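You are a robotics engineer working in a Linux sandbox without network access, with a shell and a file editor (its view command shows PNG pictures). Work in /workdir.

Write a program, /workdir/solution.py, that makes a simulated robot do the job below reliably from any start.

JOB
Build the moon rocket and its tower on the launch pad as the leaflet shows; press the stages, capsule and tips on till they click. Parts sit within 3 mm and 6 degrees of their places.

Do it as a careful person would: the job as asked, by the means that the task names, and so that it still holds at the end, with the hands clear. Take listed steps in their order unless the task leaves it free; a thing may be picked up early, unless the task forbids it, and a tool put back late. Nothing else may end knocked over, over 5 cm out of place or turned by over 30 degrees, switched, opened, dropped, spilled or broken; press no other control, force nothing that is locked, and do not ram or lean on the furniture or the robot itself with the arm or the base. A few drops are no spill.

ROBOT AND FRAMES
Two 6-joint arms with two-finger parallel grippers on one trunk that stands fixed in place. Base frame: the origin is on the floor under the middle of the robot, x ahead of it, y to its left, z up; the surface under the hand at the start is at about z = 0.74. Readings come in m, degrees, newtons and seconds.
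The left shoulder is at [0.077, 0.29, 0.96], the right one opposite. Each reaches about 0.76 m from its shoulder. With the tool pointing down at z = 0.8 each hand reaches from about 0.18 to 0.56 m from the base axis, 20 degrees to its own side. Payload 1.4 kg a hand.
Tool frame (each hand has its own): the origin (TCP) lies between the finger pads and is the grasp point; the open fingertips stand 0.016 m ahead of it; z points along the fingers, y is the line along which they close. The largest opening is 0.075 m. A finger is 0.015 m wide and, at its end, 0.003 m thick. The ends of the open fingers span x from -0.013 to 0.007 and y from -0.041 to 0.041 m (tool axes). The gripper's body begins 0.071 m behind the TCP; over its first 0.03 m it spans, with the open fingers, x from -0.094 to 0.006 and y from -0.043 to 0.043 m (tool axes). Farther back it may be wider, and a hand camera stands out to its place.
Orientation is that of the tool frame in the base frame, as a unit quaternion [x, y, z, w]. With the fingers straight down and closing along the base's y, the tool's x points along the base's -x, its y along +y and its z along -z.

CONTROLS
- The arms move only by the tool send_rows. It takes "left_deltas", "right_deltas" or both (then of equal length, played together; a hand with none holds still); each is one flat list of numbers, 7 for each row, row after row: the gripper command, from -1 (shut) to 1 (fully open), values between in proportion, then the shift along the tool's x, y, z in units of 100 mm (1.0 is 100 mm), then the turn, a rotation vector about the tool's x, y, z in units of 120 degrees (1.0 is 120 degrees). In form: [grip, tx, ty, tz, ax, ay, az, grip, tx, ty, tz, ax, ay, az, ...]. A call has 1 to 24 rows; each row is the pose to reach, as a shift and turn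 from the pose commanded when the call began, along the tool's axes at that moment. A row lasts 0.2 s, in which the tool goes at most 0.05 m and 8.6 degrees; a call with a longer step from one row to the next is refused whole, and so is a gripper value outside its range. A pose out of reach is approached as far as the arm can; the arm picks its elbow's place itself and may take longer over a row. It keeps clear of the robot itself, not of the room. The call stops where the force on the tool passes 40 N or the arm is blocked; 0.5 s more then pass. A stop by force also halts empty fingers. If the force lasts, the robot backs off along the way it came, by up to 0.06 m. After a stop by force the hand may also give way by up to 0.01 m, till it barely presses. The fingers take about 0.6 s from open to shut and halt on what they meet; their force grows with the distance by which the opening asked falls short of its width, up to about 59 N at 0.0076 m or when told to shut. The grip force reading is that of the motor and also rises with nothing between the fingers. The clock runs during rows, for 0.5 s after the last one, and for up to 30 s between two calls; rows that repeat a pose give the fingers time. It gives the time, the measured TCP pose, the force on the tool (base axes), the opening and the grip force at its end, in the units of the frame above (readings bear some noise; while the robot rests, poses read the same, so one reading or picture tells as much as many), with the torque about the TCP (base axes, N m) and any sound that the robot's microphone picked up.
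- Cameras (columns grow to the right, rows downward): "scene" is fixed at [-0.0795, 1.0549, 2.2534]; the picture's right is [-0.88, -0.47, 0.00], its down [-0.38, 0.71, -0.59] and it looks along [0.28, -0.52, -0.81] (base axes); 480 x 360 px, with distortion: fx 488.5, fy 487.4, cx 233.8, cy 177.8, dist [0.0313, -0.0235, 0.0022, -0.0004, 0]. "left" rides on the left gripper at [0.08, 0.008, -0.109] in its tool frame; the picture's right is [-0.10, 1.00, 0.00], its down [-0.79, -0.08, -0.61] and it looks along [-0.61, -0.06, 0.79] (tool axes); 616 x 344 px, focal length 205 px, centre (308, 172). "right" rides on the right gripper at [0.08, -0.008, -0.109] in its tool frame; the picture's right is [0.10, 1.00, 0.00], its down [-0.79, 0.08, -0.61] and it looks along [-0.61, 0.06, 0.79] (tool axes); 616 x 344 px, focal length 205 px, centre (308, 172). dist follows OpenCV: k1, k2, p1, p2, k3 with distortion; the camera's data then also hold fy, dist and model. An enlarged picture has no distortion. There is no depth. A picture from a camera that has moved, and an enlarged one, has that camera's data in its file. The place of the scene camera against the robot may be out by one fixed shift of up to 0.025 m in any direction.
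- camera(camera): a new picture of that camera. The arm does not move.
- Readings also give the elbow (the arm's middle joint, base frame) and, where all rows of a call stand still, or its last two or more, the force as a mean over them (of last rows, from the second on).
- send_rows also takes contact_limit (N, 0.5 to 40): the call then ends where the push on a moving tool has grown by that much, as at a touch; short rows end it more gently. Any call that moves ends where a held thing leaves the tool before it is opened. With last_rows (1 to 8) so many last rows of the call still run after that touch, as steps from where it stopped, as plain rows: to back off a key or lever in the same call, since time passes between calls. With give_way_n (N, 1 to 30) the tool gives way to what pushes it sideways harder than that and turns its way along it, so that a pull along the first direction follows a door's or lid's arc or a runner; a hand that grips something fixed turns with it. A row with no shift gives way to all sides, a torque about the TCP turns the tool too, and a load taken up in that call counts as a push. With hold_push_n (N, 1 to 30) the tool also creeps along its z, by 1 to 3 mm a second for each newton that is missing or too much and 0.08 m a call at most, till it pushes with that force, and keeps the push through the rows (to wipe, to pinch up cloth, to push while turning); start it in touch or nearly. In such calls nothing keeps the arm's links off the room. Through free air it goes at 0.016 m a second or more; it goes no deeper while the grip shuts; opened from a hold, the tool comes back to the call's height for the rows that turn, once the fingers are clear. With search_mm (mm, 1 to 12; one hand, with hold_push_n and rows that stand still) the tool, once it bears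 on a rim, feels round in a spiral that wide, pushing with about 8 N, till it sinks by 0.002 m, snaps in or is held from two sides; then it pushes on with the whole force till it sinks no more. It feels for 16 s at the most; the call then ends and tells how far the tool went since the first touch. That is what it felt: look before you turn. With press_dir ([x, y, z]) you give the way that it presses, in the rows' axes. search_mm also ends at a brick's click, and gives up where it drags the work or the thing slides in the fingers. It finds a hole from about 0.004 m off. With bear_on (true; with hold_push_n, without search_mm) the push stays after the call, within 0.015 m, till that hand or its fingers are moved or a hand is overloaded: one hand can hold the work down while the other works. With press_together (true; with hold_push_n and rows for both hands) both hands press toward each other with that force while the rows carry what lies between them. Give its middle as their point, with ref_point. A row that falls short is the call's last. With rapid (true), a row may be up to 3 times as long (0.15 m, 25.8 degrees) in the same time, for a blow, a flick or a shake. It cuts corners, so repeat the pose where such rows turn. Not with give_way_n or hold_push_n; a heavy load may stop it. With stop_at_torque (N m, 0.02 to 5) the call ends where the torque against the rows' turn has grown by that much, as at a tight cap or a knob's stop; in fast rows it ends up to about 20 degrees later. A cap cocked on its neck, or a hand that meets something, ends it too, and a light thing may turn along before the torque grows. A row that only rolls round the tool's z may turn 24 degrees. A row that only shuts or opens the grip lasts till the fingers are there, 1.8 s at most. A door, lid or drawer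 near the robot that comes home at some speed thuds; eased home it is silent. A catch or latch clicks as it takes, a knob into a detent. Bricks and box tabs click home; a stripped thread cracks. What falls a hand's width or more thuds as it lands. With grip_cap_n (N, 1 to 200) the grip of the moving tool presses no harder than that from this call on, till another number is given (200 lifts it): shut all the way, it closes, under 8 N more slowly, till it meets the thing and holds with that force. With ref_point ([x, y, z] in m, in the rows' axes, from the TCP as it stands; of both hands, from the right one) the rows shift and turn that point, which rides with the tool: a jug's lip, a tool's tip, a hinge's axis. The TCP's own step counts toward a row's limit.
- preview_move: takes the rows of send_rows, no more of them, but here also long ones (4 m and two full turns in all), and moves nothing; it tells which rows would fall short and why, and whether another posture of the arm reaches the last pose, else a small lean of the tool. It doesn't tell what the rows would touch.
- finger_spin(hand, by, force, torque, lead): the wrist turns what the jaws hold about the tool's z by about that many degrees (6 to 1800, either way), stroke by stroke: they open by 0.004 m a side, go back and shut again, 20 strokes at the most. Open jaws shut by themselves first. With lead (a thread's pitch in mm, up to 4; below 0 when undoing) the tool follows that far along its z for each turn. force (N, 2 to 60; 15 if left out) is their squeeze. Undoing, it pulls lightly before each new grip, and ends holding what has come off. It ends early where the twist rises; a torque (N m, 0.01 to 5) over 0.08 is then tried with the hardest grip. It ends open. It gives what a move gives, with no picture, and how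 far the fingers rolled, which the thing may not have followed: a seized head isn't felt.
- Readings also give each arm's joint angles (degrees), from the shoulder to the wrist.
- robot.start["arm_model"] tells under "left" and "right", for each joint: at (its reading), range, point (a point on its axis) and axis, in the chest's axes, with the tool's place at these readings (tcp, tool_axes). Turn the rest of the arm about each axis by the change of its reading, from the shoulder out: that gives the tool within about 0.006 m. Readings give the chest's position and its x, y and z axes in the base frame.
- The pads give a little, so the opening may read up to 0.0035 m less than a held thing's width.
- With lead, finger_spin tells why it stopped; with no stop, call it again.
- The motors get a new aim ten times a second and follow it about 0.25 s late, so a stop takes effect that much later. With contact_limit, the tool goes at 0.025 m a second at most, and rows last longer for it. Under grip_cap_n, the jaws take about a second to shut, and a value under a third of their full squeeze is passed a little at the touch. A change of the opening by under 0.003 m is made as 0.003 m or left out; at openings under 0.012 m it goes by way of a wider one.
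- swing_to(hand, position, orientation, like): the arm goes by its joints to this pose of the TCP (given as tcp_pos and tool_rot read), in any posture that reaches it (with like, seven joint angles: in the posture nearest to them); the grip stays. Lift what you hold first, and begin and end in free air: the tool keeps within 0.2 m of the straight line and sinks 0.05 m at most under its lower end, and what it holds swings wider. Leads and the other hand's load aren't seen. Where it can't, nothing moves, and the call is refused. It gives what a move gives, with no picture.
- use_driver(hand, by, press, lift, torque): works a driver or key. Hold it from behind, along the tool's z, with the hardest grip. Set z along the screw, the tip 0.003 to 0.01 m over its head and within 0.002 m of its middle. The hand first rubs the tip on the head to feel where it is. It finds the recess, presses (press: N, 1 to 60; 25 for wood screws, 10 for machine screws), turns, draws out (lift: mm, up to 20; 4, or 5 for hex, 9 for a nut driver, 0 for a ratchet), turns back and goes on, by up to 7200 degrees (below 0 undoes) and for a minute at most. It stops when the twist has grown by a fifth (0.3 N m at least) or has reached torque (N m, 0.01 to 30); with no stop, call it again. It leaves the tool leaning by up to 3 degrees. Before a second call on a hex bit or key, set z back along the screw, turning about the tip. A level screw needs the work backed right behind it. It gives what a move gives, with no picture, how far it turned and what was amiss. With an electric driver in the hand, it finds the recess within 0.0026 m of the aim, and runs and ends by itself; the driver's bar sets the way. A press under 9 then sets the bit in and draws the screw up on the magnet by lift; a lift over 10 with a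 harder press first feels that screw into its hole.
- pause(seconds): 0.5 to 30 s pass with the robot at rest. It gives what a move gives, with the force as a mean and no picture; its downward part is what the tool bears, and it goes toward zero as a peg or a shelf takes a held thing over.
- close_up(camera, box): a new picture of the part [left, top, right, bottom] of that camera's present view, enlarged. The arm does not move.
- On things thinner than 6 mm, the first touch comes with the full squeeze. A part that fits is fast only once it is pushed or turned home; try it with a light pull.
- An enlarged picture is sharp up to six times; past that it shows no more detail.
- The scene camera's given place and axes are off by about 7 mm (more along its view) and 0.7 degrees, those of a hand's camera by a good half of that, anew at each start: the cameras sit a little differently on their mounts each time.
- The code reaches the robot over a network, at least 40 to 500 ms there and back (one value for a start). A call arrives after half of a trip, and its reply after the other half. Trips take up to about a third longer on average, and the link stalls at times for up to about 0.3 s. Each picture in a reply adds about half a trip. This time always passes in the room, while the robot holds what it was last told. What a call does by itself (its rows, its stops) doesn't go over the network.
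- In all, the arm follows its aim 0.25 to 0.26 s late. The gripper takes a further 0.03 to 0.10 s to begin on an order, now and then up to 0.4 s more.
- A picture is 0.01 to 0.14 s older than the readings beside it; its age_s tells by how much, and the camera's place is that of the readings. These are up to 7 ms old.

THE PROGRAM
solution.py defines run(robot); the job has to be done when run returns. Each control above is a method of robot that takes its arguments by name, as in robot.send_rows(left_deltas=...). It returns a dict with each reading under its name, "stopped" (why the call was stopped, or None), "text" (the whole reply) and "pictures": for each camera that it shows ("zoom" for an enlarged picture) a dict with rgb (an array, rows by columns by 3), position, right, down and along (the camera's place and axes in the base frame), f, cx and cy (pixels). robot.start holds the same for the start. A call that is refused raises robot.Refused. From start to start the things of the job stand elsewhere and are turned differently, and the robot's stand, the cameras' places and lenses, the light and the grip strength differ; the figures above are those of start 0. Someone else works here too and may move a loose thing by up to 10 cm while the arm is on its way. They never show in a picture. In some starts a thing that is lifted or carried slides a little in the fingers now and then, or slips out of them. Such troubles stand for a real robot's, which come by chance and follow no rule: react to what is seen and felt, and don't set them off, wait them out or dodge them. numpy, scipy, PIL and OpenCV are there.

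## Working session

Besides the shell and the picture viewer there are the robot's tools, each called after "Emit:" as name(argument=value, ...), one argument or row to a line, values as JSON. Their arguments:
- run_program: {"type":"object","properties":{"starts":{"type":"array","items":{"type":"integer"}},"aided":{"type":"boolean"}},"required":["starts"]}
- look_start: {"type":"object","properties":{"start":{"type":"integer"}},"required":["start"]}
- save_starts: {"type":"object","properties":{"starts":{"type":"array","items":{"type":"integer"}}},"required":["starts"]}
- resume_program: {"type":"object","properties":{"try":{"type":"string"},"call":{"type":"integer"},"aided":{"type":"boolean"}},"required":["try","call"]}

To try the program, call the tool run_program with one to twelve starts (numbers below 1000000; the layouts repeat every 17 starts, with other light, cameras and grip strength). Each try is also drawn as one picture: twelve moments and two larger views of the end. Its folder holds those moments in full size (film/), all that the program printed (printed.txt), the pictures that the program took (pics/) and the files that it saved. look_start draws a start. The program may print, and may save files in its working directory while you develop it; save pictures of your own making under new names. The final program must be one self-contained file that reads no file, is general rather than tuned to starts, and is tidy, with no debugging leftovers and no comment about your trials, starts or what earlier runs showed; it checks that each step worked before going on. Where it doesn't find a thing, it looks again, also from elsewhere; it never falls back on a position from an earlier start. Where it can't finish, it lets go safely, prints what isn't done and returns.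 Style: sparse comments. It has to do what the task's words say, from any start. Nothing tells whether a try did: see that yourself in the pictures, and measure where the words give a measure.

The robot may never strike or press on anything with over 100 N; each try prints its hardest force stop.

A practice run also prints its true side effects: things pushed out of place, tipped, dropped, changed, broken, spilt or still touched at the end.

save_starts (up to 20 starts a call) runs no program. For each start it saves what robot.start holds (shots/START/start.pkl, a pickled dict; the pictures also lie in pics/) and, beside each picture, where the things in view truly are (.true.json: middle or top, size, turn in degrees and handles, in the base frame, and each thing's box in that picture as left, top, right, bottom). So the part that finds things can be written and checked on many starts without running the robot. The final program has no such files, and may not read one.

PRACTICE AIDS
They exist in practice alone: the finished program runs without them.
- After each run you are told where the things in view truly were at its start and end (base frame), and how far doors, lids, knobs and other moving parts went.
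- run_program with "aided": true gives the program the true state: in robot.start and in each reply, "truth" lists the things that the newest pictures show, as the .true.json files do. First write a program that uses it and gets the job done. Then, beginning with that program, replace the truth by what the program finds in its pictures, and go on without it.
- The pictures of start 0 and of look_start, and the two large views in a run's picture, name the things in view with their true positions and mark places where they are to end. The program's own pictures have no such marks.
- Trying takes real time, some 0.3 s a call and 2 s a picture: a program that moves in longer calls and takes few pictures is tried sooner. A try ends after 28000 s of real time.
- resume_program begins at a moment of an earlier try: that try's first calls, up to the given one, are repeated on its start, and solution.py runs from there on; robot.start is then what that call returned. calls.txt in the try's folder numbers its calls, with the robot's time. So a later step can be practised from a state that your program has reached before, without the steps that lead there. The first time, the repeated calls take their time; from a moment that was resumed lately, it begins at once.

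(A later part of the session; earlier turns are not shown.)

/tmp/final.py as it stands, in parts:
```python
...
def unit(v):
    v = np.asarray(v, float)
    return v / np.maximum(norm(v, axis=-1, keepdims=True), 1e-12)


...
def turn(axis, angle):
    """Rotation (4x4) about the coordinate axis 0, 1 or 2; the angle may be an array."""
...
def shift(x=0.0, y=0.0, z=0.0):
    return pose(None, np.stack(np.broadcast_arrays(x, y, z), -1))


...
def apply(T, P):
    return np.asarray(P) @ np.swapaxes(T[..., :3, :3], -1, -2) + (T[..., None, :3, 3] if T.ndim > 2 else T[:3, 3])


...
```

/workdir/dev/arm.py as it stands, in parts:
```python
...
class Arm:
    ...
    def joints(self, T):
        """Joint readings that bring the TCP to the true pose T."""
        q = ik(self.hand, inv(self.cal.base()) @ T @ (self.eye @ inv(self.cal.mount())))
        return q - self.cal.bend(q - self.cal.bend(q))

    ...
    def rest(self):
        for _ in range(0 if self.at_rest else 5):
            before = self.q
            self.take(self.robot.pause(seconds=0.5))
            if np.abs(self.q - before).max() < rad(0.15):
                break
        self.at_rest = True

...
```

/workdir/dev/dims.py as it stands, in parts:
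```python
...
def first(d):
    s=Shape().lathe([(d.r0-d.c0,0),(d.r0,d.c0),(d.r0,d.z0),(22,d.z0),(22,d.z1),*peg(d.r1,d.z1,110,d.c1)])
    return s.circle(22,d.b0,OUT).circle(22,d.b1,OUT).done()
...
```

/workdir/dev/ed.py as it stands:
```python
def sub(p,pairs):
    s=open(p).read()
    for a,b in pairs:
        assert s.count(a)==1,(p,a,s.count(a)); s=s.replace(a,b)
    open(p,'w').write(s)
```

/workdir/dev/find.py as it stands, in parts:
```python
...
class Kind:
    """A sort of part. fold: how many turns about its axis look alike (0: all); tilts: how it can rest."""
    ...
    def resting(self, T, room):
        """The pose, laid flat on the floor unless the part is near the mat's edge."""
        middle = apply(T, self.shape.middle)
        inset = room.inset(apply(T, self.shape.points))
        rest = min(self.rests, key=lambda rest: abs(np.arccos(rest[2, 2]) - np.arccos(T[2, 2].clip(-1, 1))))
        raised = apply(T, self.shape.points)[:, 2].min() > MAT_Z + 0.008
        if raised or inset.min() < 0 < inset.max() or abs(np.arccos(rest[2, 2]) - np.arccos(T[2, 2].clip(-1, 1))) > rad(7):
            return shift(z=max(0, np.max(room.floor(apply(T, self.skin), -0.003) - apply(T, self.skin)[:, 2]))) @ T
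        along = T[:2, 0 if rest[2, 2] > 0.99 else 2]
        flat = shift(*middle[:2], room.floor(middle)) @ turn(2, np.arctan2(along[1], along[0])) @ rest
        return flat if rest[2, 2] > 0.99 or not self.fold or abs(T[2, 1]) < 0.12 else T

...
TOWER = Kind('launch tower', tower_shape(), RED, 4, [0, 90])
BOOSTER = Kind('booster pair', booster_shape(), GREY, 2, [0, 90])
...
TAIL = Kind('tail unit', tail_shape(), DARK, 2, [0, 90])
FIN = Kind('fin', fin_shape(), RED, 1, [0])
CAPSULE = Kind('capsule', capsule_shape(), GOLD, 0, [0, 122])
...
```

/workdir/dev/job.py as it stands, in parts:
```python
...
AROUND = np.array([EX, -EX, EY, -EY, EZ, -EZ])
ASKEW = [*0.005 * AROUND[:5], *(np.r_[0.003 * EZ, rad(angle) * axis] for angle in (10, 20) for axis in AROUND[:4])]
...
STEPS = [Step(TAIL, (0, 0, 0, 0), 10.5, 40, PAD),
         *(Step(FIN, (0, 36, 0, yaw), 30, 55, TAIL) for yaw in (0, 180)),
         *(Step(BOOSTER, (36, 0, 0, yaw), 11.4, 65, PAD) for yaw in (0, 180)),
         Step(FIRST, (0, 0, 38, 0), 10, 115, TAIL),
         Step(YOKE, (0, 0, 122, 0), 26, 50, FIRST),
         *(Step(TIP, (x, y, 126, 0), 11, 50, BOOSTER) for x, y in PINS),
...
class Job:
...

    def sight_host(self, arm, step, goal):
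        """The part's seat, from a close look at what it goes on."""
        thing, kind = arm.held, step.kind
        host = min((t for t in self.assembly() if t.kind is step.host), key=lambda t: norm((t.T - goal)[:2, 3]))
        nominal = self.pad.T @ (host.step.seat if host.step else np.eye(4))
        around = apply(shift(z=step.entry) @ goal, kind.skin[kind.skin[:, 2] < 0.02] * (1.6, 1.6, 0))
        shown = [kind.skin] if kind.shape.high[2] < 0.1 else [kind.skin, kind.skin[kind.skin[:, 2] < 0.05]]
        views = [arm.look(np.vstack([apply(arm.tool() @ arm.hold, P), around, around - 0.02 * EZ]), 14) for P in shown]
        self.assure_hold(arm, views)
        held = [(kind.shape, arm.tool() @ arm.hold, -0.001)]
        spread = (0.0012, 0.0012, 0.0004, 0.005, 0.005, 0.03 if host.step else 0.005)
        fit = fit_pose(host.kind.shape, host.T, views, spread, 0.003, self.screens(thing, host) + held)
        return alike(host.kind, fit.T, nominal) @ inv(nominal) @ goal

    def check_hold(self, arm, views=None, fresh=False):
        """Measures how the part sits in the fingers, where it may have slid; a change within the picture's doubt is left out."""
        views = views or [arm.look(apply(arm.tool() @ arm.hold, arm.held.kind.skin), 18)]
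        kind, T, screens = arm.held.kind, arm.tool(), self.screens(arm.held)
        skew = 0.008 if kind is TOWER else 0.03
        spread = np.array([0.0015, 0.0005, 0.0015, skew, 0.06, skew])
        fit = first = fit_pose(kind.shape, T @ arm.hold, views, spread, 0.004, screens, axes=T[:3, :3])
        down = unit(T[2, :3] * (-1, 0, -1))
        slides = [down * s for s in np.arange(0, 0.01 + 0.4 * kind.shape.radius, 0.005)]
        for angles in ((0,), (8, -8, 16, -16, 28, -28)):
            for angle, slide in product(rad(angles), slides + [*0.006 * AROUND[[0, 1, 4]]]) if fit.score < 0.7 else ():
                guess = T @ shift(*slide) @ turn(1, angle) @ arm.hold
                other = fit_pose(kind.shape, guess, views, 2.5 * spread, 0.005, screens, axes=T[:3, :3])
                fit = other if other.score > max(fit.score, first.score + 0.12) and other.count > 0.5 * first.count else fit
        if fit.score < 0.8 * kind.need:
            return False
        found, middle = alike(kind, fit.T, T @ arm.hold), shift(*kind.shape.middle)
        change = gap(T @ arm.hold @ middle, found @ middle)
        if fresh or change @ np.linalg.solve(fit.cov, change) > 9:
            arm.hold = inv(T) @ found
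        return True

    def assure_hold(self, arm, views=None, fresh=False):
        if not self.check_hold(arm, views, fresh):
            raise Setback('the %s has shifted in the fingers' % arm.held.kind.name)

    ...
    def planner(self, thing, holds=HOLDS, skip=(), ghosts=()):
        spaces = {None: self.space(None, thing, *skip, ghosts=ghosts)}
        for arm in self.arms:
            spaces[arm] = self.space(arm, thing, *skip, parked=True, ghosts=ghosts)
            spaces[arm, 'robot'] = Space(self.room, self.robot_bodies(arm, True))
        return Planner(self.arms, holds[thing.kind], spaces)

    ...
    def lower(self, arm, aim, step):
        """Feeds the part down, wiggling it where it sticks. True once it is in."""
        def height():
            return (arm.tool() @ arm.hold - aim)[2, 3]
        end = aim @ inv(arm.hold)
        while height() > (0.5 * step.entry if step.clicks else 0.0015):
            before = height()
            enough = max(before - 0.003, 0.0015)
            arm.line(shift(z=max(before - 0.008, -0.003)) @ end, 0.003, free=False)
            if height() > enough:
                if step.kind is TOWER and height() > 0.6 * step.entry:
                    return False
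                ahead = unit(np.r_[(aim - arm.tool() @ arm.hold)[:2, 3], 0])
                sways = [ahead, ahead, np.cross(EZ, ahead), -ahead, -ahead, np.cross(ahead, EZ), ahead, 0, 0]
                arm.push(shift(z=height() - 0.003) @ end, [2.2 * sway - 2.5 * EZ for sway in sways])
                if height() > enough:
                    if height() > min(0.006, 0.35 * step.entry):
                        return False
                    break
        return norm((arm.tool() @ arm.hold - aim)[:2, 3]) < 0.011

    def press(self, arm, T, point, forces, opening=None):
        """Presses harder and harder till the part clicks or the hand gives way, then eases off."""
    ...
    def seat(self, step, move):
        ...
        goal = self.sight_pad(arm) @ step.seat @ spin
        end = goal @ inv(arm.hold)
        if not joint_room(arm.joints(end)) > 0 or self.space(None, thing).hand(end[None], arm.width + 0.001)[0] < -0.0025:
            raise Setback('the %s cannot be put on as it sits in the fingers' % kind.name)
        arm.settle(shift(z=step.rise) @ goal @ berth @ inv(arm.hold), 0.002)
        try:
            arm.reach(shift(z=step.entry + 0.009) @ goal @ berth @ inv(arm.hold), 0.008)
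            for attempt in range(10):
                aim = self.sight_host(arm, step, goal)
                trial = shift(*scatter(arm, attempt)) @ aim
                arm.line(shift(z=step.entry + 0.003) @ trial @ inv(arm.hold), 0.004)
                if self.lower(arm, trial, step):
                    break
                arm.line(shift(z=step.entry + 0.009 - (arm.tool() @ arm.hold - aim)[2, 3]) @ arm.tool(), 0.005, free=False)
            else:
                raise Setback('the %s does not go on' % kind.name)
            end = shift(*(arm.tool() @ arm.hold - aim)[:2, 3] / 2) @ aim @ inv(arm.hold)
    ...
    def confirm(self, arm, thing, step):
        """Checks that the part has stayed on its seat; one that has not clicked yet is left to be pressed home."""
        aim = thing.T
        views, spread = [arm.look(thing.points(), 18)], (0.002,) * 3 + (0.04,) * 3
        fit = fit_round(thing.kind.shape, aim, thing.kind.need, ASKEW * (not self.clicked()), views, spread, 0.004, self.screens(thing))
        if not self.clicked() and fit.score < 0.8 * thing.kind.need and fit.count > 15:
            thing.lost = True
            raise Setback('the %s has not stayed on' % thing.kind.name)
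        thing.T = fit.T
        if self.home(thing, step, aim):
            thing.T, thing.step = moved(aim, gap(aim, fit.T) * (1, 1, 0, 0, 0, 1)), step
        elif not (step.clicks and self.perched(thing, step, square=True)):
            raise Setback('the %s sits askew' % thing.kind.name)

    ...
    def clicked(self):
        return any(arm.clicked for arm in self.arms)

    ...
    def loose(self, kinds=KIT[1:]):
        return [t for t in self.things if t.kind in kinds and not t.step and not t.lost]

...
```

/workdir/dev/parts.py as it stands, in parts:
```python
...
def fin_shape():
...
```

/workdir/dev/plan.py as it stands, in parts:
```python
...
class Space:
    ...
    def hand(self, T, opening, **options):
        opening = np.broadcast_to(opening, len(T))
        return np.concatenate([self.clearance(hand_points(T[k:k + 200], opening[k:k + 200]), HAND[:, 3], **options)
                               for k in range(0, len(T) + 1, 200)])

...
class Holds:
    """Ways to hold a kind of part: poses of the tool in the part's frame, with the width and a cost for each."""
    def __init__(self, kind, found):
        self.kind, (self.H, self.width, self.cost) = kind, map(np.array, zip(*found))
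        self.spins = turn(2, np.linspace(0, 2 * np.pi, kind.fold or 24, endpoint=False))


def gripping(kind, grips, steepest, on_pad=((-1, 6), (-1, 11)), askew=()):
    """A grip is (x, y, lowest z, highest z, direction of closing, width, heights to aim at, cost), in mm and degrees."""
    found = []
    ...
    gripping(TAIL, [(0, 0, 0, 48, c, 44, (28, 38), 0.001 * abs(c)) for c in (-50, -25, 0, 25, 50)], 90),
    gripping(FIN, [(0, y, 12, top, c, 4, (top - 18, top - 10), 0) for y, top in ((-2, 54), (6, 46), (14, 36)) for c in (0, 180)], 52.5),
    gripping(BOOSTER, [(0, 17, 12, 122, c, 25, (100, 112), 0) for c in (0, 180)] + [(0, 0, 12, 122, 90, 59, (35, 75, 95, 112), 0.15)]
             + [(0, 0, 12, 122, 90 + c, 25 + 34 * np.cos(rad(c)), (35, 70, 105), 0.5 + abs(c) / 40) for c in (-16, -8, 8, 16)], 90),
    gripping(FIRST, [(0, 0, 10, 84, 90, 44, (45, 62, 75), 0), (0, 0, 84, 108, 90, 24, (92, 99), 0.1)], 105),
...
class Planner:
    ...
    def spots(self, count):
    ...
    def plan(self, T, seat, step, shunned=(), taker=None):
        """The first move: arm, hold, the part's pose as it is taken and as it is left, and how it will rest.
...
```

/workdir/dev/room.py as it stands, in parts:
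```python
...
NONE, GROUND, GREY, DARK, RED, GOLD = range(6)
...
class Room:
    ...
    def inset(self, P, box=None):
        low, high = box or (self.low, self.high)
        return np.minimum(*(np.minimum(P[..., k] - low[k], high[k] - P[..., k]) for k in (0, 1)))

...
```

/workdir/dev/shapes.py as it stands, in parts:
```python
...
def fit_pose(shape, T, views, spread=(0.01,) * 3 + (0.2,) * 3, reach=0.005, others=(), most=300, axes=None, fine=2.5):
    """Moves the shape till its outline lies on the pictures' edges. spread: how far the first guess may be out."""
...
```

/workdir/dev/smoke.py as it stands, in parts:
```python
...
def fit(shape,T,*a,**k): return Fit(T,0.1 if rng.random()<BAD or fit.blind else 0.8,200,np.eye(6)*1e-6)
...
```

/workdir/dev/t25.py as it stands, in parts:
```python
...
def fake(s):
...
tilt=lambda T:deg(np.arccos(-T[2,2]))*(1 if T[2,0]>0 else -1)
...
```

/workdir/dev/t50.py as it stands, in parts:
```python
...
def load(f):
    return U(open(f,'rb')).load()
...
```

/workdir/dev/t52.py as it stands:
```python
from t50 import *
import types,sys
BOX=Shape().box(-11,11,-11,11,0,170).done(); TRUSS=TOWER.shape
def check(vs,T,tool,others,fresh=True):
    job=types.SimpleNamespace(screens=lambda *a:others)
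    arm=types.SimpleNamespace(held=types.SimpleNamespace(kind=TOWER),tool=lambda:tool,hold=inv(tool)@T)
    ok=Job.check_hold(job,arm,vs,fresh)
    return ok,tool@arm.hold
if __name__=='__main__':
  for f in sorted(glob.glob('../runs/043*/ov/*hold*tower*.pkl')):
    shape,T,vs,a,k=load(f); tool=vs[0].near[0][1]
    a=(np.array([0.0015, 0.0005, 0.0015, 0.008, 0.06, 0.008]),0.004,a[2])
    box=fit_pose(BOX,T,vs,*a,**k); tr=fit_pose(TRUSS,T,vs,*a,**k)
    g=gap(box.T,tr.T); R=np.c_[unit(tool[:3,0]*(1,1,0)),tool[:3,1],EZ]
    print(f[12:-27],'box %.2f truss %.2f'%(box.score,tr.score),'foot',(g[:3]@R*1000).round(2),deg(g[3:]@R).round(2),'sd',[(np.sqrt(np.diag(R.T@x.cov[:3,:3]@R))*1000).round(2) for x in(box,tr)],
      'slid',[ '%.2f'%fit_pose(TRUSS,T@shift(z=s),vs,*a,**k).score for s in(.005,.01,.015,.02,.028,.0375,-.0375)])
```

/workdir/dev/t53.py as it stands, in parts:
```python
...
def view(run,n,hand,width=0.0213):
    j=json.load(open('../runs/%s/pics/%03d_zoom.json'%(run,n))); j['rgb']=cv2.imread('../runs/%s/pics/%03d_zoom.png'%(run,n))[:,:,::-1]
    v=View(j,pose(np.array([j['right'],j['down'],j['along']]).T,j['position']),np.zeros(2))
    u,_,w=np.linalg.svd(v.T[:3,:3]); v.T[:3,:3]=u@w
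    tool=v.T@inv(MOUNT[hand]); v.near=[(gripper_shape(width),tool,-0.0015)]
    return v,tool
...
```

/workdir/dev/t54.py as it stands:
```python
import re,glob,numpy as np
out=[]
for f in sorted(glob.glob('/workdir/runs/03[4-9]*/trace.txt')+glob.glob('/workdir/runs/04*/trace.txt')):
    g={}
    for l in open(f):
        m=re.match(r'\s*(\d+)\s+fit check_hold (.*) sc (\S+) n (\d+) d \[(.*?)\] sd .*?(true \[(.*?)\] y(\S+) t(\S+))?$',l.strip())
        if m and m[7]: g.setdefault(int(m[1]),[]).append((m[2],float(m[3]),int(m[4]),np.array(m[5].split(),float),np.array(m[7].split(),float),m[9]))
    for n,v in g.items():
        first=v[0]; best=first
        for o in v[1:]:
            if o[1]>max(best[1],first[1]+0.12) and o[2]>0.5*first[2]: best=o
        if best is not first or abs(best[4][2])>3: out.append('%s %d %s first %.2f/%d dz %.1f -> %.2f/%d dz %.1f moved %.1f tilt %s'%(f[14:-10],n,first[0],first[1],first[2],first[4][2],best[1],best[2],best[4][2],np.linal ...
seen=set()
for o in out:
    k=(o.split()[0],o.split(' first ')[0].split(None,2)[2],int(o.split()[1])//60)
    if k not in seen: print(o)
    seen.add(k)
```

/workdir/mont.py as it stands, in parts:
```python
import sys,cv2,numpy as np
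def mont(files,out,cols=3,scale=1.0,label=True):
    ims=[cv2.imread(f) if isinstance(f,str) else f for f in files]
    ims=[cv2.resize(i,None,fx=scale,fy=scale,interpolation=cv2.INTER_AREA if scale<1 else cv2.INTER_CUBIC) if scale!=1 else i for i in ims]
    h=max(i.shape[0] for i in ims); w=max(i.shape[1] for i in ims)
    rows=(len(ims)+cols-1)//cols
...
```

```bash
cd /workdir/dev; sed -i "s/k=(o.split()\[0\],.*/k=(o.split()[0],o.split()[2],int(o.split()[1])\/\/60)/" t54.py; python3 t54.py
```

```text
034_start57 887 launch tower first 0.88/97 dz 3.7 -> 0.88/97 dz 3.7 moved 0.0 tilt 1
034_start64 737 capsule first 0.09/87 dz -40.7 -> 0.09/87 dz -40.7 moved 0.0 tilt 0
035_start11 210 launch tower first 0.85/105 dz 3.2 -> 0.85/105 dz 3.2 moved 0.0 tilt 2
037_start38 192 booster pair first 0.26/204 dz -33.3 -> 0.68/135 dz -22.7 moved 10.9 tilt 16
037_start38 342 first stage first 0.34/219 dz -5.7 -> 0.74/163 dz -0.0 moved 5.7 tilt 1
037_start42 188 booster pair first 0.37/240 dz -17.5 -> 0.37/240 dz -17.5 moved 0.0 tilt 1
037_start42 245 booster pair first 0.53/374 dz -16.2 -> 0.53/374 dz -16.2 moved 0.0 tilt 1
037_start42 308 booster pair first 0.12/190 dz -1.5 -> 0.71/125 dz -0.9 moved 2.9 tilt 89
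037_start43 133 fin first 0.66/71 dz -3.8 -> 0.66/71 dz -3.8 moved 0.0 tilt 3
037_start43 184 fin first 0.73/67 dz -3.4 -> 0.73/67 dz -3.4 moved 0.0 tilt 1
037_start43 275 fin first 0.68/61 dz -3.7 -> 0.68/61 dz -3.7 moved 0.0 tilt 5
037_start43 308 fin first 0.74/59 dz -3.7 -> 0.74/59 dz -3.7 moved 0.0 tilt 1
037_start43 367 fin first 0.75/60 dz -3.8 -> 0.75/60 dz -3.8 moved 0.0 tilt 1
037_start43 557 first stage first 0.18/242 dz -4.8 -> 0.74/162 dz 0.3 moved 5.4 tilt 93
037_start43 604 first stage first 0.43/241 dz -6.2 -> 0.82/162 dz 0.8 moved 7.0 tilt 2
039_start51 590 booster tip first 0.86/44 dz -18.6 -> 0.86/44 dz -18.6 moved 0.0 tilt 0
039_start51 669 booster tip first 0.85/43 dz -18.6 -> 0.85/43 dz -18.6 moved 0.0 tilt 0
043_start40 155 fin first 0.53/49 dz -1.0 -> 0.69/29 dz 8.4 moved 10.1 tilt 0
043_start40 183 fin first 0.84/12 dz -8.3 -> 0.84/12 dz -8.3 moved 0.0 tilt 16
043_start40 245 fin first 0.86/11 dz -8.3 -> 0.86/11 dz -8.3 moved 0.0 tilt 16
043_start50 158 fin first 0.63/60 dz -4.2 -> 0.63/60 dz -4.2 moved 0.0 tilt 1
```

```bash
cd /workdir/dev; python3 - <<'E'
from ed import sub
sub('job.py',[("""        slides = [down * s for s in np.arange(0, 0.01 + 0.4 * kind.shape.radius, 0.005)]
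        for angles in ((0,), (8, -8, 16, -16, 28, -28)):
            for angle, slide in product(rad(angles), slides + [*0.006 * AROUND[[0, 1, 4]]]) if fit.score < 0.7 else ():
""","""        slides = [down * s for s in np.arange(0, min(0.031, 0.01 + 0.4 * kind.shape.radius), 0.005)]
        gain = min(0.12, (first.count + 1) ** -0.5)
        for angles, enough in (((0,), 0.88), ((8, -8, 16, -16, 28, -28), 0.7)):
            for angle, slide in product(rad(angles), slides + [*0.006 * AROUND[[0, 1, 4]]]) if fit.score < enough else ():
"""),("max(fit.score, first.score + 0.12)","max(fit.score, first.score + gain)")])
E
cat > t55.py <<'E'
from t53 import *
keep=pickle.load(open('k107.pkl','rb'))
cases=[]
h=inv(keep[6][2])@keep[6][3]; n,v,tool,T=keep[5]; keep[5]=(n,v,tool,tool@h)
f=fit_pose(BOX,tool@h,[v],(0.0015,0.0005,0.0015,0.008,0.06,0.008),0.004,axes=tool[:3,:3]); print('962 box',f.score,f.count,apply(inv(f.T),tool[:3,3])*1000)
for n,v,tool,T in keep: cases.append((str(n),[v],tool,T,[]))
for f in sorted(glob.glob('../runs/043*/ov/*hold*tower*.pkl')):
    shape,T,vs,a,k=load(f); cases.append((f[12:-27],vs,vs[0].near[0][1],T,a[2]))
for name,vs,tool,T,others in cases:
    for _ in range(2): f=fit_pose(TRUSS,T,vs,(0.0015,0.0005,0.0015,0.008,0.06,0.008),0.004,others,axes=tool[:3,:3]); T=f.T
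    down=unit(tool[2,:3]*(-1,0,-1)); out=[]; t0=time.time()
    for s,a in((0,0),(3,0),(6,0),(11,0),(18,0),(26,0),(0,3),(0,-5),(8,5),(12,-8),(10,16),(15,-12)):
        believed=tool@inv(shift(*down*s*MM)@turn(1,rad(a)))@inv(tool)@T
        ok,R=check(vs,believed,tool,others); e=gap(T,R)
        out.append('%s%.1f/%.1f'%(''if ok else 'X',norm(e[:2])*1000,e[2]*1000))
    print(name,'%.2f'%f.score,' '.join(out),'%.1fs'%((time.time()-t0)/12))
E
python3 t55.py
```

```text
962 box 0.959984186251777 116.0533184640209 [  7.9   1.9 120.7]
866 0.76 0.0/0.0 0.1/0.3 0.0/-0.0 0.1/0.1 0.0/0.1 0.0/-0.0 1.7/0.1 0.1/-0.2 0.0/0.1 0.1/0.2 0.4/-0.9 0.1/0.1 0.2s
869 0.77 0.0/0.0 0.2/0.3 0.0/0.1 0.2/0.3 0.0/0.0 0.0/0.1 0.0/-0.0 0.1/0.1 0.0/0.1 0.1/0.2 0.0/0.0 0.1/0.1 0.2s
874 0.72 0.1/0.1 0.2/0.5 0.1/-0.2 0.3/0.7 0.0/0.0 0.1/-0.2 0.3/-0.4 0.2/0.4 0.4/0.9 0.0/-0.0 0.4/0.9 0.3/0.7 0.2s
881 0.69 0.1/0.1 0.4/0.7 3.1/-0.5 3.1/-0.5 3.2/-0.2 3.1/-0.5 0.8/-0.3 3.4/0.1 3.1/-0.4 3.2/-0.1 2.8/-1.0 3.1/-1.1 0.3s
932 0.74 0.0/0.1 3.2/1.3 0.1/0.2 0.0/0.1 0.0/0.0 0.0/0.1 0.0/0.1 1.4/0.4 0.1/0.4 0.1/0.2 0.1/0.5 0.1/0.2 0.2s
962 0.85 0.0/0.0 0.1/0.4 0.0/-0.0 0.1/0.2 0.0/-0.0 0.0/0.0 0.1/-0.3 0.2/0.4 0.0/0.1 0.0/0.1 0.0/0.1 2.5/-0.3 0.1s
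966 0.79 0.0/0.0 0.1/0.4 0.0/0.1 0.0/-0.1 0.0/-0.0 0.0/-0.1 0.1/-0.2 0.1/0.1 0.1/0.2 0.1/0.2 0.0/-0.1 1.9/-0.2 0.1s
970 0.81 0.0/-0.0 0.1/0.4 0.0/-0.0 0.0/-0.0 0.0/0.1 0.0/-0.0 0.1/-0.3 0.0/-0.0 0.0/0.0 0.0/-0.0 0.0/0.0 0.0/-0.0 0.2s
978 0.80 0.0/0.0 0.1/0.4 0.0/0.1 0.0/0.1 0.0/0.1 0.0/0.1 0.1/-0.3 0.0/0.1 0.0/-0.1 0.0/0.1 0.1/0.2 0.1/0.2 0.2s
start107/ov/0791 0.81 0.0/-0.0 0.1/0.3 0.1/-0.1 0.1/-0.1 0.0/-0.1 0.1/-0.1 0.1/-0.2 0.0/-0.0 0.1/-0.1 0.1/0.2 0.0/-0.0 0.1/0.3 0.2s
start107/ov/0794 0.77 0.0/0.0 0.1/0.3 0.0/0.1 0.0/0.1 0.0/0.0 0.0/0.1 0.0/-0.1 0.1/0.1 0.0/-0.0 0.1/0.2 0.0/0.0 0.1/0.3 0.2s
start107/ov/0801 0.79 0.0/0.0 0.2/0.2 0.1/0.0 0.1/0.0 0.1/0.0 0.1/0.0 0.1/-0.1 0.1/0.1 0.1/-0.1 0.1/0.1 0.1/0.1 0.2/0.2 0.3s
start40/ov/1084 0.83 0.0/-0.0 0.2/0.5 0.1/0.2 0.1/0.2 0.1/-0.1 0.1/0.2 0.2/-0.4 0.0/-0.0 0.1/0.2 0.1/-0.2 0.1/0.2 0.1/0.2 0.3s
start40/ov/1087 0.78 0.0/-0.0 0.2/0.4 0.1/-0.2 0.1/-0.2 0.0/-0.1 0.1/-0.2 0.1/-0.3 0.0/-0.0 0.0/-0.0 2.2/-0.4 0.0/0.1 0.1/0.2 0.3s
start40/ov/1092 0.78 0.0/-0.0 0.2/0.3 0.0/-0.0 0.0/-0.0 0.0/0.0 0.0/-0.0 0.0/-0.0 0.0/-0.0 0.1/0.1 0.0/0.0 0.0/-0.0 0.0/0.0 0.6s
start41/ov/0887 0.79 0.0/0.0 0.2/0.4 0.1/-0.2 0.1/-0.2 0.1/-0.2 0.1/-0.2 0.1/-0.3 0.0/-0.0 3.0/1.0 0.1/-0.2 0.1/-0.2 0.1/-0.2 0.3s
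start41/ov/0893 0.77 0.0/0.0 0.1/-0.1 0.0/-0.1 0.0/-0.0 0.0/0.0 0.0/-0.0 0.1/-0.2 0.1/-0.2 0.0/0.0 0.1/0.1 0.0/0.1 0.5/-0.1 0.2s
start41/ov/0912 0.78 0.0/-0.0 0.1/0.3 0.0/0.0 0.0/0.0 0.0/0.0 0.0/0.0 0.8/-0.0 0.0/0.0 0.0/0.1 0.0/0.0 0.0/-0.0 0.1/-0.0 0.4s
start41/ov/0916 0.79 0.0/-0.0 0.0/0.2 0.0/-0.1 0.0/-0.1 0.0/-0.0 0.0/-0.1 0.1/-0.2 0.1/-0.2 0.0/0.0 0.0/-0.1 0.0/-0.1 4.4/-8.4 0.4s
start41/ov/0922 0.81 0.0/-0.0 0.1/0.2 0.0/-0.0 0.0/-0.1 0.0/-0.1 0.0/-0.1 0.0/-0.1 0.0/0.0 0.0/0.0 0.0/-0.0 0.0/-0.1 0.0/0.1 0.7s
start48/ov/1043 0.85 0.0/0.0 0.1/0.2 0.0/0.0 0.0/0.0 0.0/0.0 0.0/0.0 0.0/0.0 0.0/0.0 0.0/0.0 0.0/0.0 0.0/0.0 2.9/-0.3 0.4s
start48/ov/1046 0.82 0.0/0.0 0.1/0.2 0.1/0.1 0.0/0.0 0.0/0.0 0.0/0.0 0.0/0.0 0.0/0.0 0.0/0.1 0.0/0.0 0.0/0.0 0.0/0.1 0.3s
start48/ov/1052 0.79 0.0/0.0 0.1/0.2 0.0/0.1 0.0/0.0 0.0/0.0 0.0/0.1 0.0/-0.0 0.0/0.0 0.1/-0.1 0.0/0.0 0.0/0.2 1.3/0.3 0.7s
start49/ov/0850 0.83 0.0/0.0 0.1/0.4 0.1/-0.1 0.0/0.0 0.0/-0.1 0.1/-0.1 0.2/-0.2 0.0/-0.0 0.0/0.0 0.0/0.1 0.1/-0.2 4.1/-1.0 0.3s
start49/ov/0853 0.85 0.0/-0.0 0.1/0.4 0.1/0.3 0.1/0.2 0.0/0.1 0.1/0.2 0.0/0.0 0.0/-0.0 0.1/-0.1 0.0/-0.0 0.1/0.2 0.0/0.0 0.2s
start49/ov/0859 0.85 0.0/-0.0 0.2/0.3 0.0/-0.1 0.0/0.0 0.0/-0.0 0.1/-0.1 0.1/-0.2 0.0/0.0 0.1/-0.2 0.1/0.1 0.0/0.0 0.0/-0.0 0.6s
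start50/ov/0872 0.81 0.0/-0.1 0.1/0.3 0.1/0.2 0.1/-0.2 0.0/-0.1 0.0/0.1 0.0/-0.1 0.1/-0.3 0.0/-0.1 0.1/-0.1 0.1/-0.2 0.0/0.0 0.3s
start50/ov/0875 0.78 0.0/0.1 0.2/0.5 0.0/-0.1 0.0/-0.1 0.0/0.0 0.0/-0.1 0.1/-0.2 0.0/-0.0 1.6/0.9 0.0/-0.0 0.1/-0.1 0.2/0.4 0.2s
start50/ov/0882 0.72 0.0/0.0 0.3/0.5 0.0/0.1 0.0/-0.1 0.1/0.2 0.0/-0.1 0.0/0.0 0.0/0.0 0.1/-0.2 0.0/-0.0 0.1/0.1 0.2/0.4 0.6s
```

```bash
cd /workdir/dev; cat > t56.py <<'E'
from t53 import *
for n,hand in((932,'right'),(941,'right'),(942,'right'),(951,'left'),(952,'left'),(955,'left'),(962,'left'),(966,'left'),(967,'left'),(970,'left'),(971,'left'),(978,'left'),(979,'left'),(988,'left')):
    v,tool=view('042_start107',n,hand); print(n,(tool[:3,3]*1000).round(1),tool[:3,2].round(2),round(v.f))
E
python3 t56.py; cd ../runs/042_start107/pics;  python3 /workdir/mont.py /workdir/pics/a.png 3 1 941_zoom.png 942_zoom.png 951_zoom.png 952_zoom.png 955_zoom.png 962_zoom.png 970_zoom.png 971_zoom.png 979_zoom.png
```

```text
932 [419.6 119.8 907.5] [ 0.2  0.6 -0.8] 243
941 [ 384.9 -149.   910. ] [ 0.4 -0.4 -0.8] 410
942 [ 384.9 -149.   910. ] [ 0.4 -0.4 -0.8] 255
951 [ 375.5 -135.7  909.2] [ 0.3 -0.3 -0.9] 410
952 [ 375.5 -135.8  909.2] [ 0.3 -0.3 -0.9] 369
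955 [ 390.6 -153.8  884.6] [ 0.3 -0.3 -0.9] 343
962 [ 391.4 -151.2  914.7] [ 0.3 -0.3 -0.9] 290
966 [408.3 120.5 928.8] [ 0.4 -0.1 -0.9] 301
967 [408.3 120.5 928.8] [ 0.4 -0.1 -0.9] 238
970 [407.5 122.  909.1] [ 0.4 -0.1 -0.9] 283
971 [407.5 122.  909.1] [ 0.4 -0.1 -0.9] 643
978 [419.9 116.7 912.2] [ 0.4 -0.1 -0.9] 267
979 [419.9 116.7 912.2] [ 0.4 -0.1 -0.9] 557
988 [386.  127.2 971.5] [ 0.4 -0.1 -0.9] 408
```

View /workdir/pics/a.png

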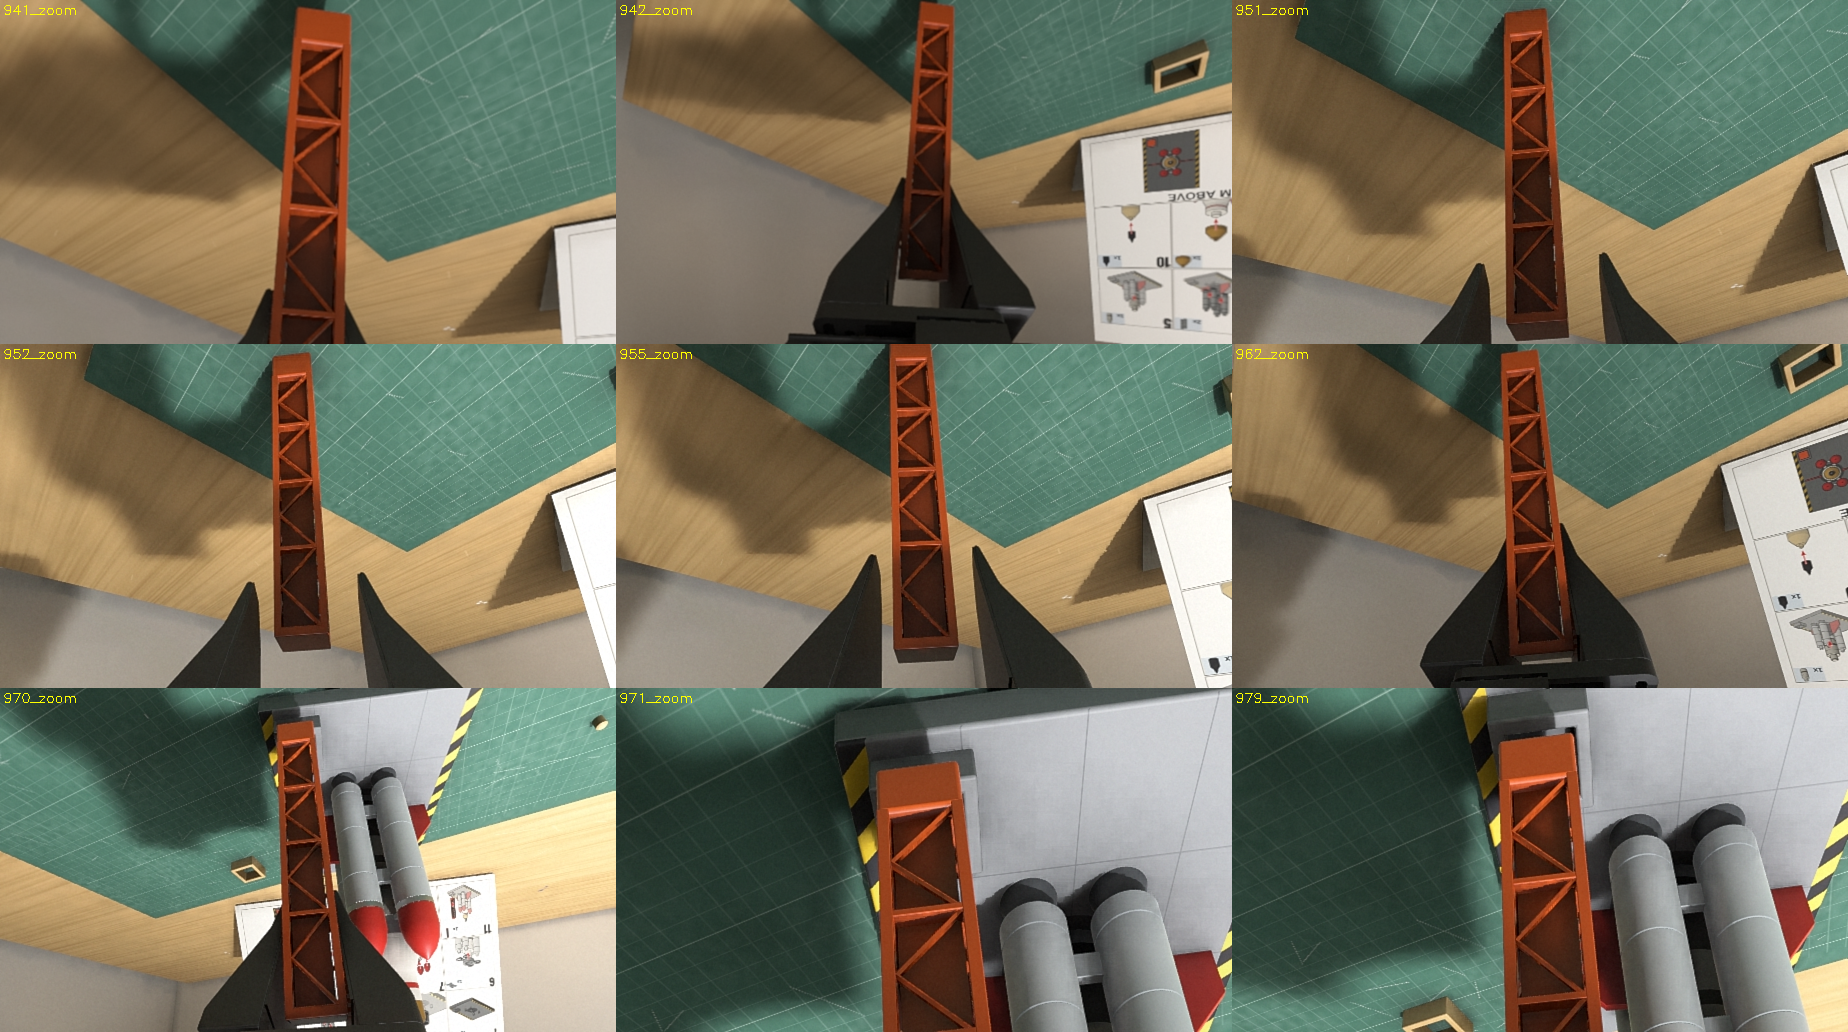

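```bash
cd /workdir/dev; python3 - <<'E'
from ed import sub
sub('job.py',[
("""    def sight_host(self, arm, step, goal):
""","""    def sight_host(self, arm, step, goal, fresh):
"""),
("""        self.assure_hold(arm, views)
        held =""","""        self.assure_hold(arm, views, fresh)
        held ="""),
("self.sight_host(arm, step, goal)","self.sight_host(arm, step, goal, attempt > 2)"),
("""                    break
        return norm((arm.tool() @ arm.hold - aim)[:2, 3]) < 0.011
""","""                    break
        if step.kind in (BOOSTER, TOWER):
            self.check_hold(arm)
        return norm((arm.tool() @ arm.hold - aim)[:2, 3]) < 0.011 and -0.007 < height() < 0.5 * step.entry + 0.001
"""),
("""aim, thing.kind.need, ASKEW * (not self.clicked()), views""","""aim, 0.5, ASKEW * (not self.clicked()), views"""),
("""fit.score < 0.8 * thing.kind.need and fit.count > 15""","""fit.score < 0.5 and fit.count > 15"""),
])
sub('find.py',[
("FIN = Kind('fin', fin_shape(), RED, 1, [0])","FIN = Kind('fin', fin_shape(), RED, 1, [0, 90, -90])"),
("""        if raised or inset.min() < 0 < inset.max() or abs(np.arccos(rest[2, 2]) - np.arccos(T[2, 2].clip(-1, 1))) > rad(7):
""","""        odd = abs(np.arccos(rest[2, 2]) - np.arccos(T[2, 2].clip(-1, 1))) > rad(7) or self.fold == 1 and rest[2, 2] < 0.99
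        if raised or odd or inset.min() < 0 < inset.max():
""")])
sub('plan.py',[
("""        self.spins = turn(2, np.linspace(0, 2 * np.pi, kind.fold or 24, endpoint=False))
""","""        self.spins = turn(2, np.linspace(0, 2 * np.pi, kind.fold or 24, endpoint=False))

    def __add__(self, other):
        return Holds(self.kind, [hold for holds in (self, other) for hold in zip(holds.H, holds.width, holds.cost)])
"""),
("""for c in (0, 180)], 52.5),
""","""for c in (0, 180)], 52.5)
    + gripping(FIN, [(0, 0, 18, 22.7, c, 52, (20.3,), 2) for c in (90, 270)], 52.5, ((4, 14.5),)),
""")])
E
cat t25.py; cat smoke.py
```

```text
import os; os.environ['OMP_NUM_THREADS']=os.environ['OPENBLAS_NUM_THREADS']='1'
import sys,pickle,time
from job import *
np.set_printoptions(precision=0,suppress=True,linewidth=200)
K={k.name:k for k in KIT}
def fake(s):
    f,R0,cals,eyes=pickle.load(open(f'/tmp/fd{s}.pkl','rb')); R=Room(R0.low); R.leaflet=[(LEAFLET,T) for _,T in R0.leaflet]; R.fixtures+=R0.fixtures[2:]
    job=Job.__new__(Job); job.room=R; job.arms=[]; job.things=[]; job.last=None
    for h in BASE:
        a=Arm.__new__(Arm); a.hand=h; a.cal=cals[h]; a.eye=eyes[h]; a.q=PARK[h]; a.play=np.zeros(6); a.opening=a.width=0.05; a.held=None; job.arms.append(a)
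    for n,T in f:
        t=Thing(K[n],K[n].resting(T,R)); t.lost=False; job.things.append(t)
        if K[n] in STANDS: R.fixtures.append((STANDS[K[n]],t.T))
        if K[n] is PAD: job.pad=t
    return job
tilt=lambda T:deg(np.arccos(-T[2,2]))*(1 if T[2,0]>0 else -1)
def chain(job,verbose=False):
    out=[]
    for step in STEPS:
        txt=step.kind.name.split()[-1 if step.kind in(TIP,TOWER) else 0]+':'; worst=0
        for hop in range(9):
            t,m=next((o for o in job.options(step,[]) if o[1]),(None,None))
            if m is None: txt+='FAIL'; worst=99; t=job.loose([step.kind])[0]; break
            if t is not job.last: txt+=' %s%s'%('' if t.kind is step.kind else '<'+t.kind.name+'>',t.T[:2,3]*1000); worst+=10*(t.kind is not step.kind)
            job.last=t
            a=m.arm; T0,T1=m.start@m.H,m.end@m.H; worst=max(worst,m.cost)
            a.held=None; a.opening=a.width=m.width+0.01; ok=job.space(a).route(a,a.joints(T0@shift(z=-BACK))) is not None
            a.q=a.joints(shift(z=LIFT+0.01)@T0@shift(z=-.025)); a.held=t; a.hold=inv(m.H); a.opening=a.width=m.width
            ok2=not np.isnan(a.q).any() and job.space(a,t).route(a,a.joints(shift(z=step.rise)@T1 if m.rest is None else shift(z=LIFT+0.01)@T1@shift(z=-.025))) is not None; a.q=PARK[a.hand]; a.held=None
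            worst+=10*(not ok or not ok2)
            txt+=' %s%.1f(%d,%d|e%.0f,%.0f)%s%s%s'%(a.hand[0].upper(),m.cost,tilt(T0),tilt(T1),deg(a.joints(T0)[2]),deg(a.joints(T1)[2]),'' if ok else '!in','' if ok2 else '!out','' if m.rest is None else 'u' if m.rest[2,2]>.99 else 'l')
            if m.rest is None: break
            t.T=m.rest
        t.T,t.step=job.pad.T@step.seat,step
        if step.clicks:
            m=job.planner(t,LEDGES).visit(t.T,step)
            txt+=' V'+('%s%.1f(%d,e%.0f)'%(m.arm.hand[0],m.cost,tilt(m.start@m.H),deg(m.arm.joints(m.start@m.H)[2])) if m else 'FAIL')
            if not m or m.cost>3: worst=99
        if worst>5.5 or verbose: out.append(txt)
    return out
if __name__=='__main__':
    for s in map(int,sys.argv[1:]):
        t0=time.time(); job=fake(s); print(s,'pad',job.pad.T[:2,3]*1000,'mat',job.room.low*1000,*chain(job),'%.0fs'%(time.time()-t0),sep='\n   ' if 0 else ' | ',flush=True)
"""Offline smoke test: ideal kinematics, vision replaced by the prior, random failures."""
import os; os.environ['OMP_NUM_THREADS']=os.environ['OPENBLAS_NUM_THREADS']='1'
import sys,time,traceback
import job as J, arm as A
from job import *
from t25 import fake
rng=np.random.default_rng(int(sys.argv[2]) if len(sys.argv)>2 else 0); BAD=float(sys.argv[3]) if len(sys.argv)>3 else 0.01
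class Robot:
    class Refused(Exception): pass
    def __init__(s): s.q={h:PARK[h].copy() for h in BASE}; s.T={h:fk(h,s.q[h]) for h in BASE}; s.w={h:OPEN for h in BASE}; s.thick=0.02; s.n=0; s.heard=None; s.start=s.reply()
    def reply(s,stopped=None):
        r={'stopped':stopped,'heard':s.heard}; s.heard=None; s.n+=1
        for h in BASE:
            q=deg(s.q[h]); k=SIDE[h]; T=fk(h,s.q[h])
            r.update({h+'_joint angles':[-k*q[0],q[1],0,q[2],q[3],90-k*q[4],-k*q[5]],h+'_tool_rot':Rot.from_matrix(T[:3,:3]).as_quat(),h+'_tcp_pos':T[:3,3],h+'_width':s.w[h],h+'_contact_force':[0,0,0]})
        return r
    def send_rows(s,**k):
        h='left' if 'left_deltas' in k else 'right'; rows=np.reshape(k[h+'_deltas'],(-1,7)); assert np.isfinite(rows).all() and len(rows)<=24
        r=rows[-1]; s.T[h]=s.T[h]@twist(np.r_[r[1:4]*0.1,rad(r[4:]*120)])
        if rng.random()<BAD/5: s.T[h]=s.T[h]@turn(1,0.05)
        q=ik(h,s.T[h]); q=q-np.where(q>s.q[h],DRAG[1],DRAG[0])*np.minimum(1,np.abs(q-s.q[h])/0.02)
        if np.isfinite(q).all(): s.q[h]=q
        o=(r[0]+1)/2*OPEN; s.w[h]=o if o>0 else s.thick
        if rng.random()<BAD/10: s.thick=0
        if rng.random()<BAD/5: s.T[h]=fk(h,s.q[h]); return s.reply('blocked')
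        return s.reply()
    def pause(s,**k): return s.reply()
    def camera(s,camera,**k):
        p=dict(rgb=np.zeros((344,616,3),np.uint8),f=205,cx=308,cy=172); s.n+=1; return {'pictures':{camera:p,'zoom':p}}
    close_up=camera
def fit(shape,T,*a,**k): return Fit(T,0.1 if rng.random()<BAD or fit.blind else 0.8,200,np.eye(6)*1e-6)
fit.blind=False
J.fit_pose=J.fit_round=fit; A.grid_pose=lambda *a:None
robot=Robot(); src=fake(int(sys.argv[1]))
def survey(job):
    job.room,job.things,job.pad=src.room,src.things,src.pad
    for a,b in zip(job.arms,src.arms): a.cal,a.eye=b.cal,b.eye
def search(job,*a):
    for t in job.things:
        if t.lost:
            t.lost=False
            if t is not job.pad: t.T=shift(*job.planner(t).spots(1)[0])@t.kind.rests[-1 if t.kind is not SECOND else 1]
    return []
Job.survey,Job.search=survey,search
def wrap_(cls,name,f):
    g=getattr(cls,name)
    def h(*a,**k): f(*a,**k); return g(*a,**k)
    setattr(cls,name,h)
wrap_(Job,'pick',lambda job,t,m:setattr(robot,'thick',m.width-0.001))
wrap_(Job,'press',lambda job,arm,T,p,F,*a:setattr(robot,'heard','snap' if len(F)>1 and rng.random()<len(F)/9-BAD*10 else None))
wrap_(Job,'check_hold',lambda *a,**k:setattr(fit,'blind',rng.random()<3*BAD))
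wrap_(Job,'advance',lambda *a:setattr(fit,'blind',False)); wrap_(Job,'let_go',lambda *a:setattr(fit,'blind',False))
do=Job.do
def loud(job,step):
    try: do(job,step)
    except Exception: traceback.print_exc(); raise
Job.do=loud
t0=time.time(); J.run(robot); print(robot.n,'calls %.0fs'%(time.time()-t0))
```

```bash
cd /workdir/dev; ls /tmp/fd*.pkl | wc -l; cat > t57.py <<'E'
from t25 import *
rng=np.random.default_rng(0)
print(len(HOLDS[FIN].H),(HOLDS[FIN].width>0.01).sum())
for s in map(int,sys.argv[1:]):
  for trial in range(3):
    job=fake(s); step=STEPS[1]; t=[t for t in job.things if t.kind is TAIL][0]; t.T,t.step=job.pad.T@STEPS[0].seat,STEPS[0]
    t=job.loose([FIN])[0]; sp=job.planner(t).spots(8); rest=FIN.rests[1+trial%2]
    T=turn(2,rng.uniform(0,6.28))@rest@turn(2,rad(2.4*(1 if trial%2 else -1))); T=shift(*sp[rng.integers(len(sp))])@shift(z=-apply(T,FIN.shape.points)[:,2].min())@T
    t.T=T; txt='%d %s low %.1f %.1f'%(s,T[:2,3]*1000,(apply(T,[0,0.026,0.01])[2]-MAT_Z)*1000,(apply(T,[0,-0.022,0.025])[2]-MAT_Z)*1000); t0=time.time()
    for hop in range(4):
        m=job.planner(t).plan(t.T,job.pad.T@step.seat,step)
        if m is None: txt+=' FAIL'; break
        a=m.arm; T0,T1=m.start@m.H,m.end@m.H
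        txt+=' %s%.1f(w%.0f %d,%d|e%.0f,%.0f)%s'%(a.hand[0].upper(),m.cost,m.width*1000,tilt(T0),tilt(T1),deg(a.joints(T0)[2]),deg(a.joints(T1)[2]),'' if m.rest is None else 'u' if m.rest[2,2]>.99 else 'l')
        if m.rest is None: break
        t.T=m.rest
    print(txt,'%.0fs'%(time.time()-t0),flush=True)
E
python3 t57.py 0 3 5 8
```

```text
17
328 30
0 [398. -29.] low 2.0 4.0 R22.6(w52 -37,-37|e126,83)l R7.8(w52 -52,37|e95,86)u L1.3(w4 14,14|e96,65) 6s
0 [417.  57.] low 2.0 4.0 R16.2(w52 -52,37|e113,83)u L1.2(w4 7,7|e80,63) 3s
0 [403. -43.] low 2.0 4.0 FAIL 3s
3 [417. -26.] low 2.0 4.0 FAIL 3s
3 [328. -37.] low 2.0 4.0 FAIL 3s
3 [376. 267.] low 2.0 4.0 FAIL 3s
5 [435.  21.] low 2.0 4.0 FAIL 3s
5 [367. 200.] low 2.0 4.0 FAIL 3s
5 [413. -58.] low 2.0 4.0 FAIL 4s
8 [434. -53.] low 2.0 4.0 R15.9(w52 -52,37|e115,82)u L1.3(w4 22,22|e62,89) 3s
8 [442. -55.] low 2.0 4.0 R16.9(w52 -52,37|e131,98)u L1.4(w4 0,0|e59,82) 3s
8 [ 487. -213.] low 2.0 4.0 R22.8(w52 -37,-37|e127,104)l R7.9(w52 -52,37|e111,82)u L1.3(w4 22,22|e62,89) 6s
```

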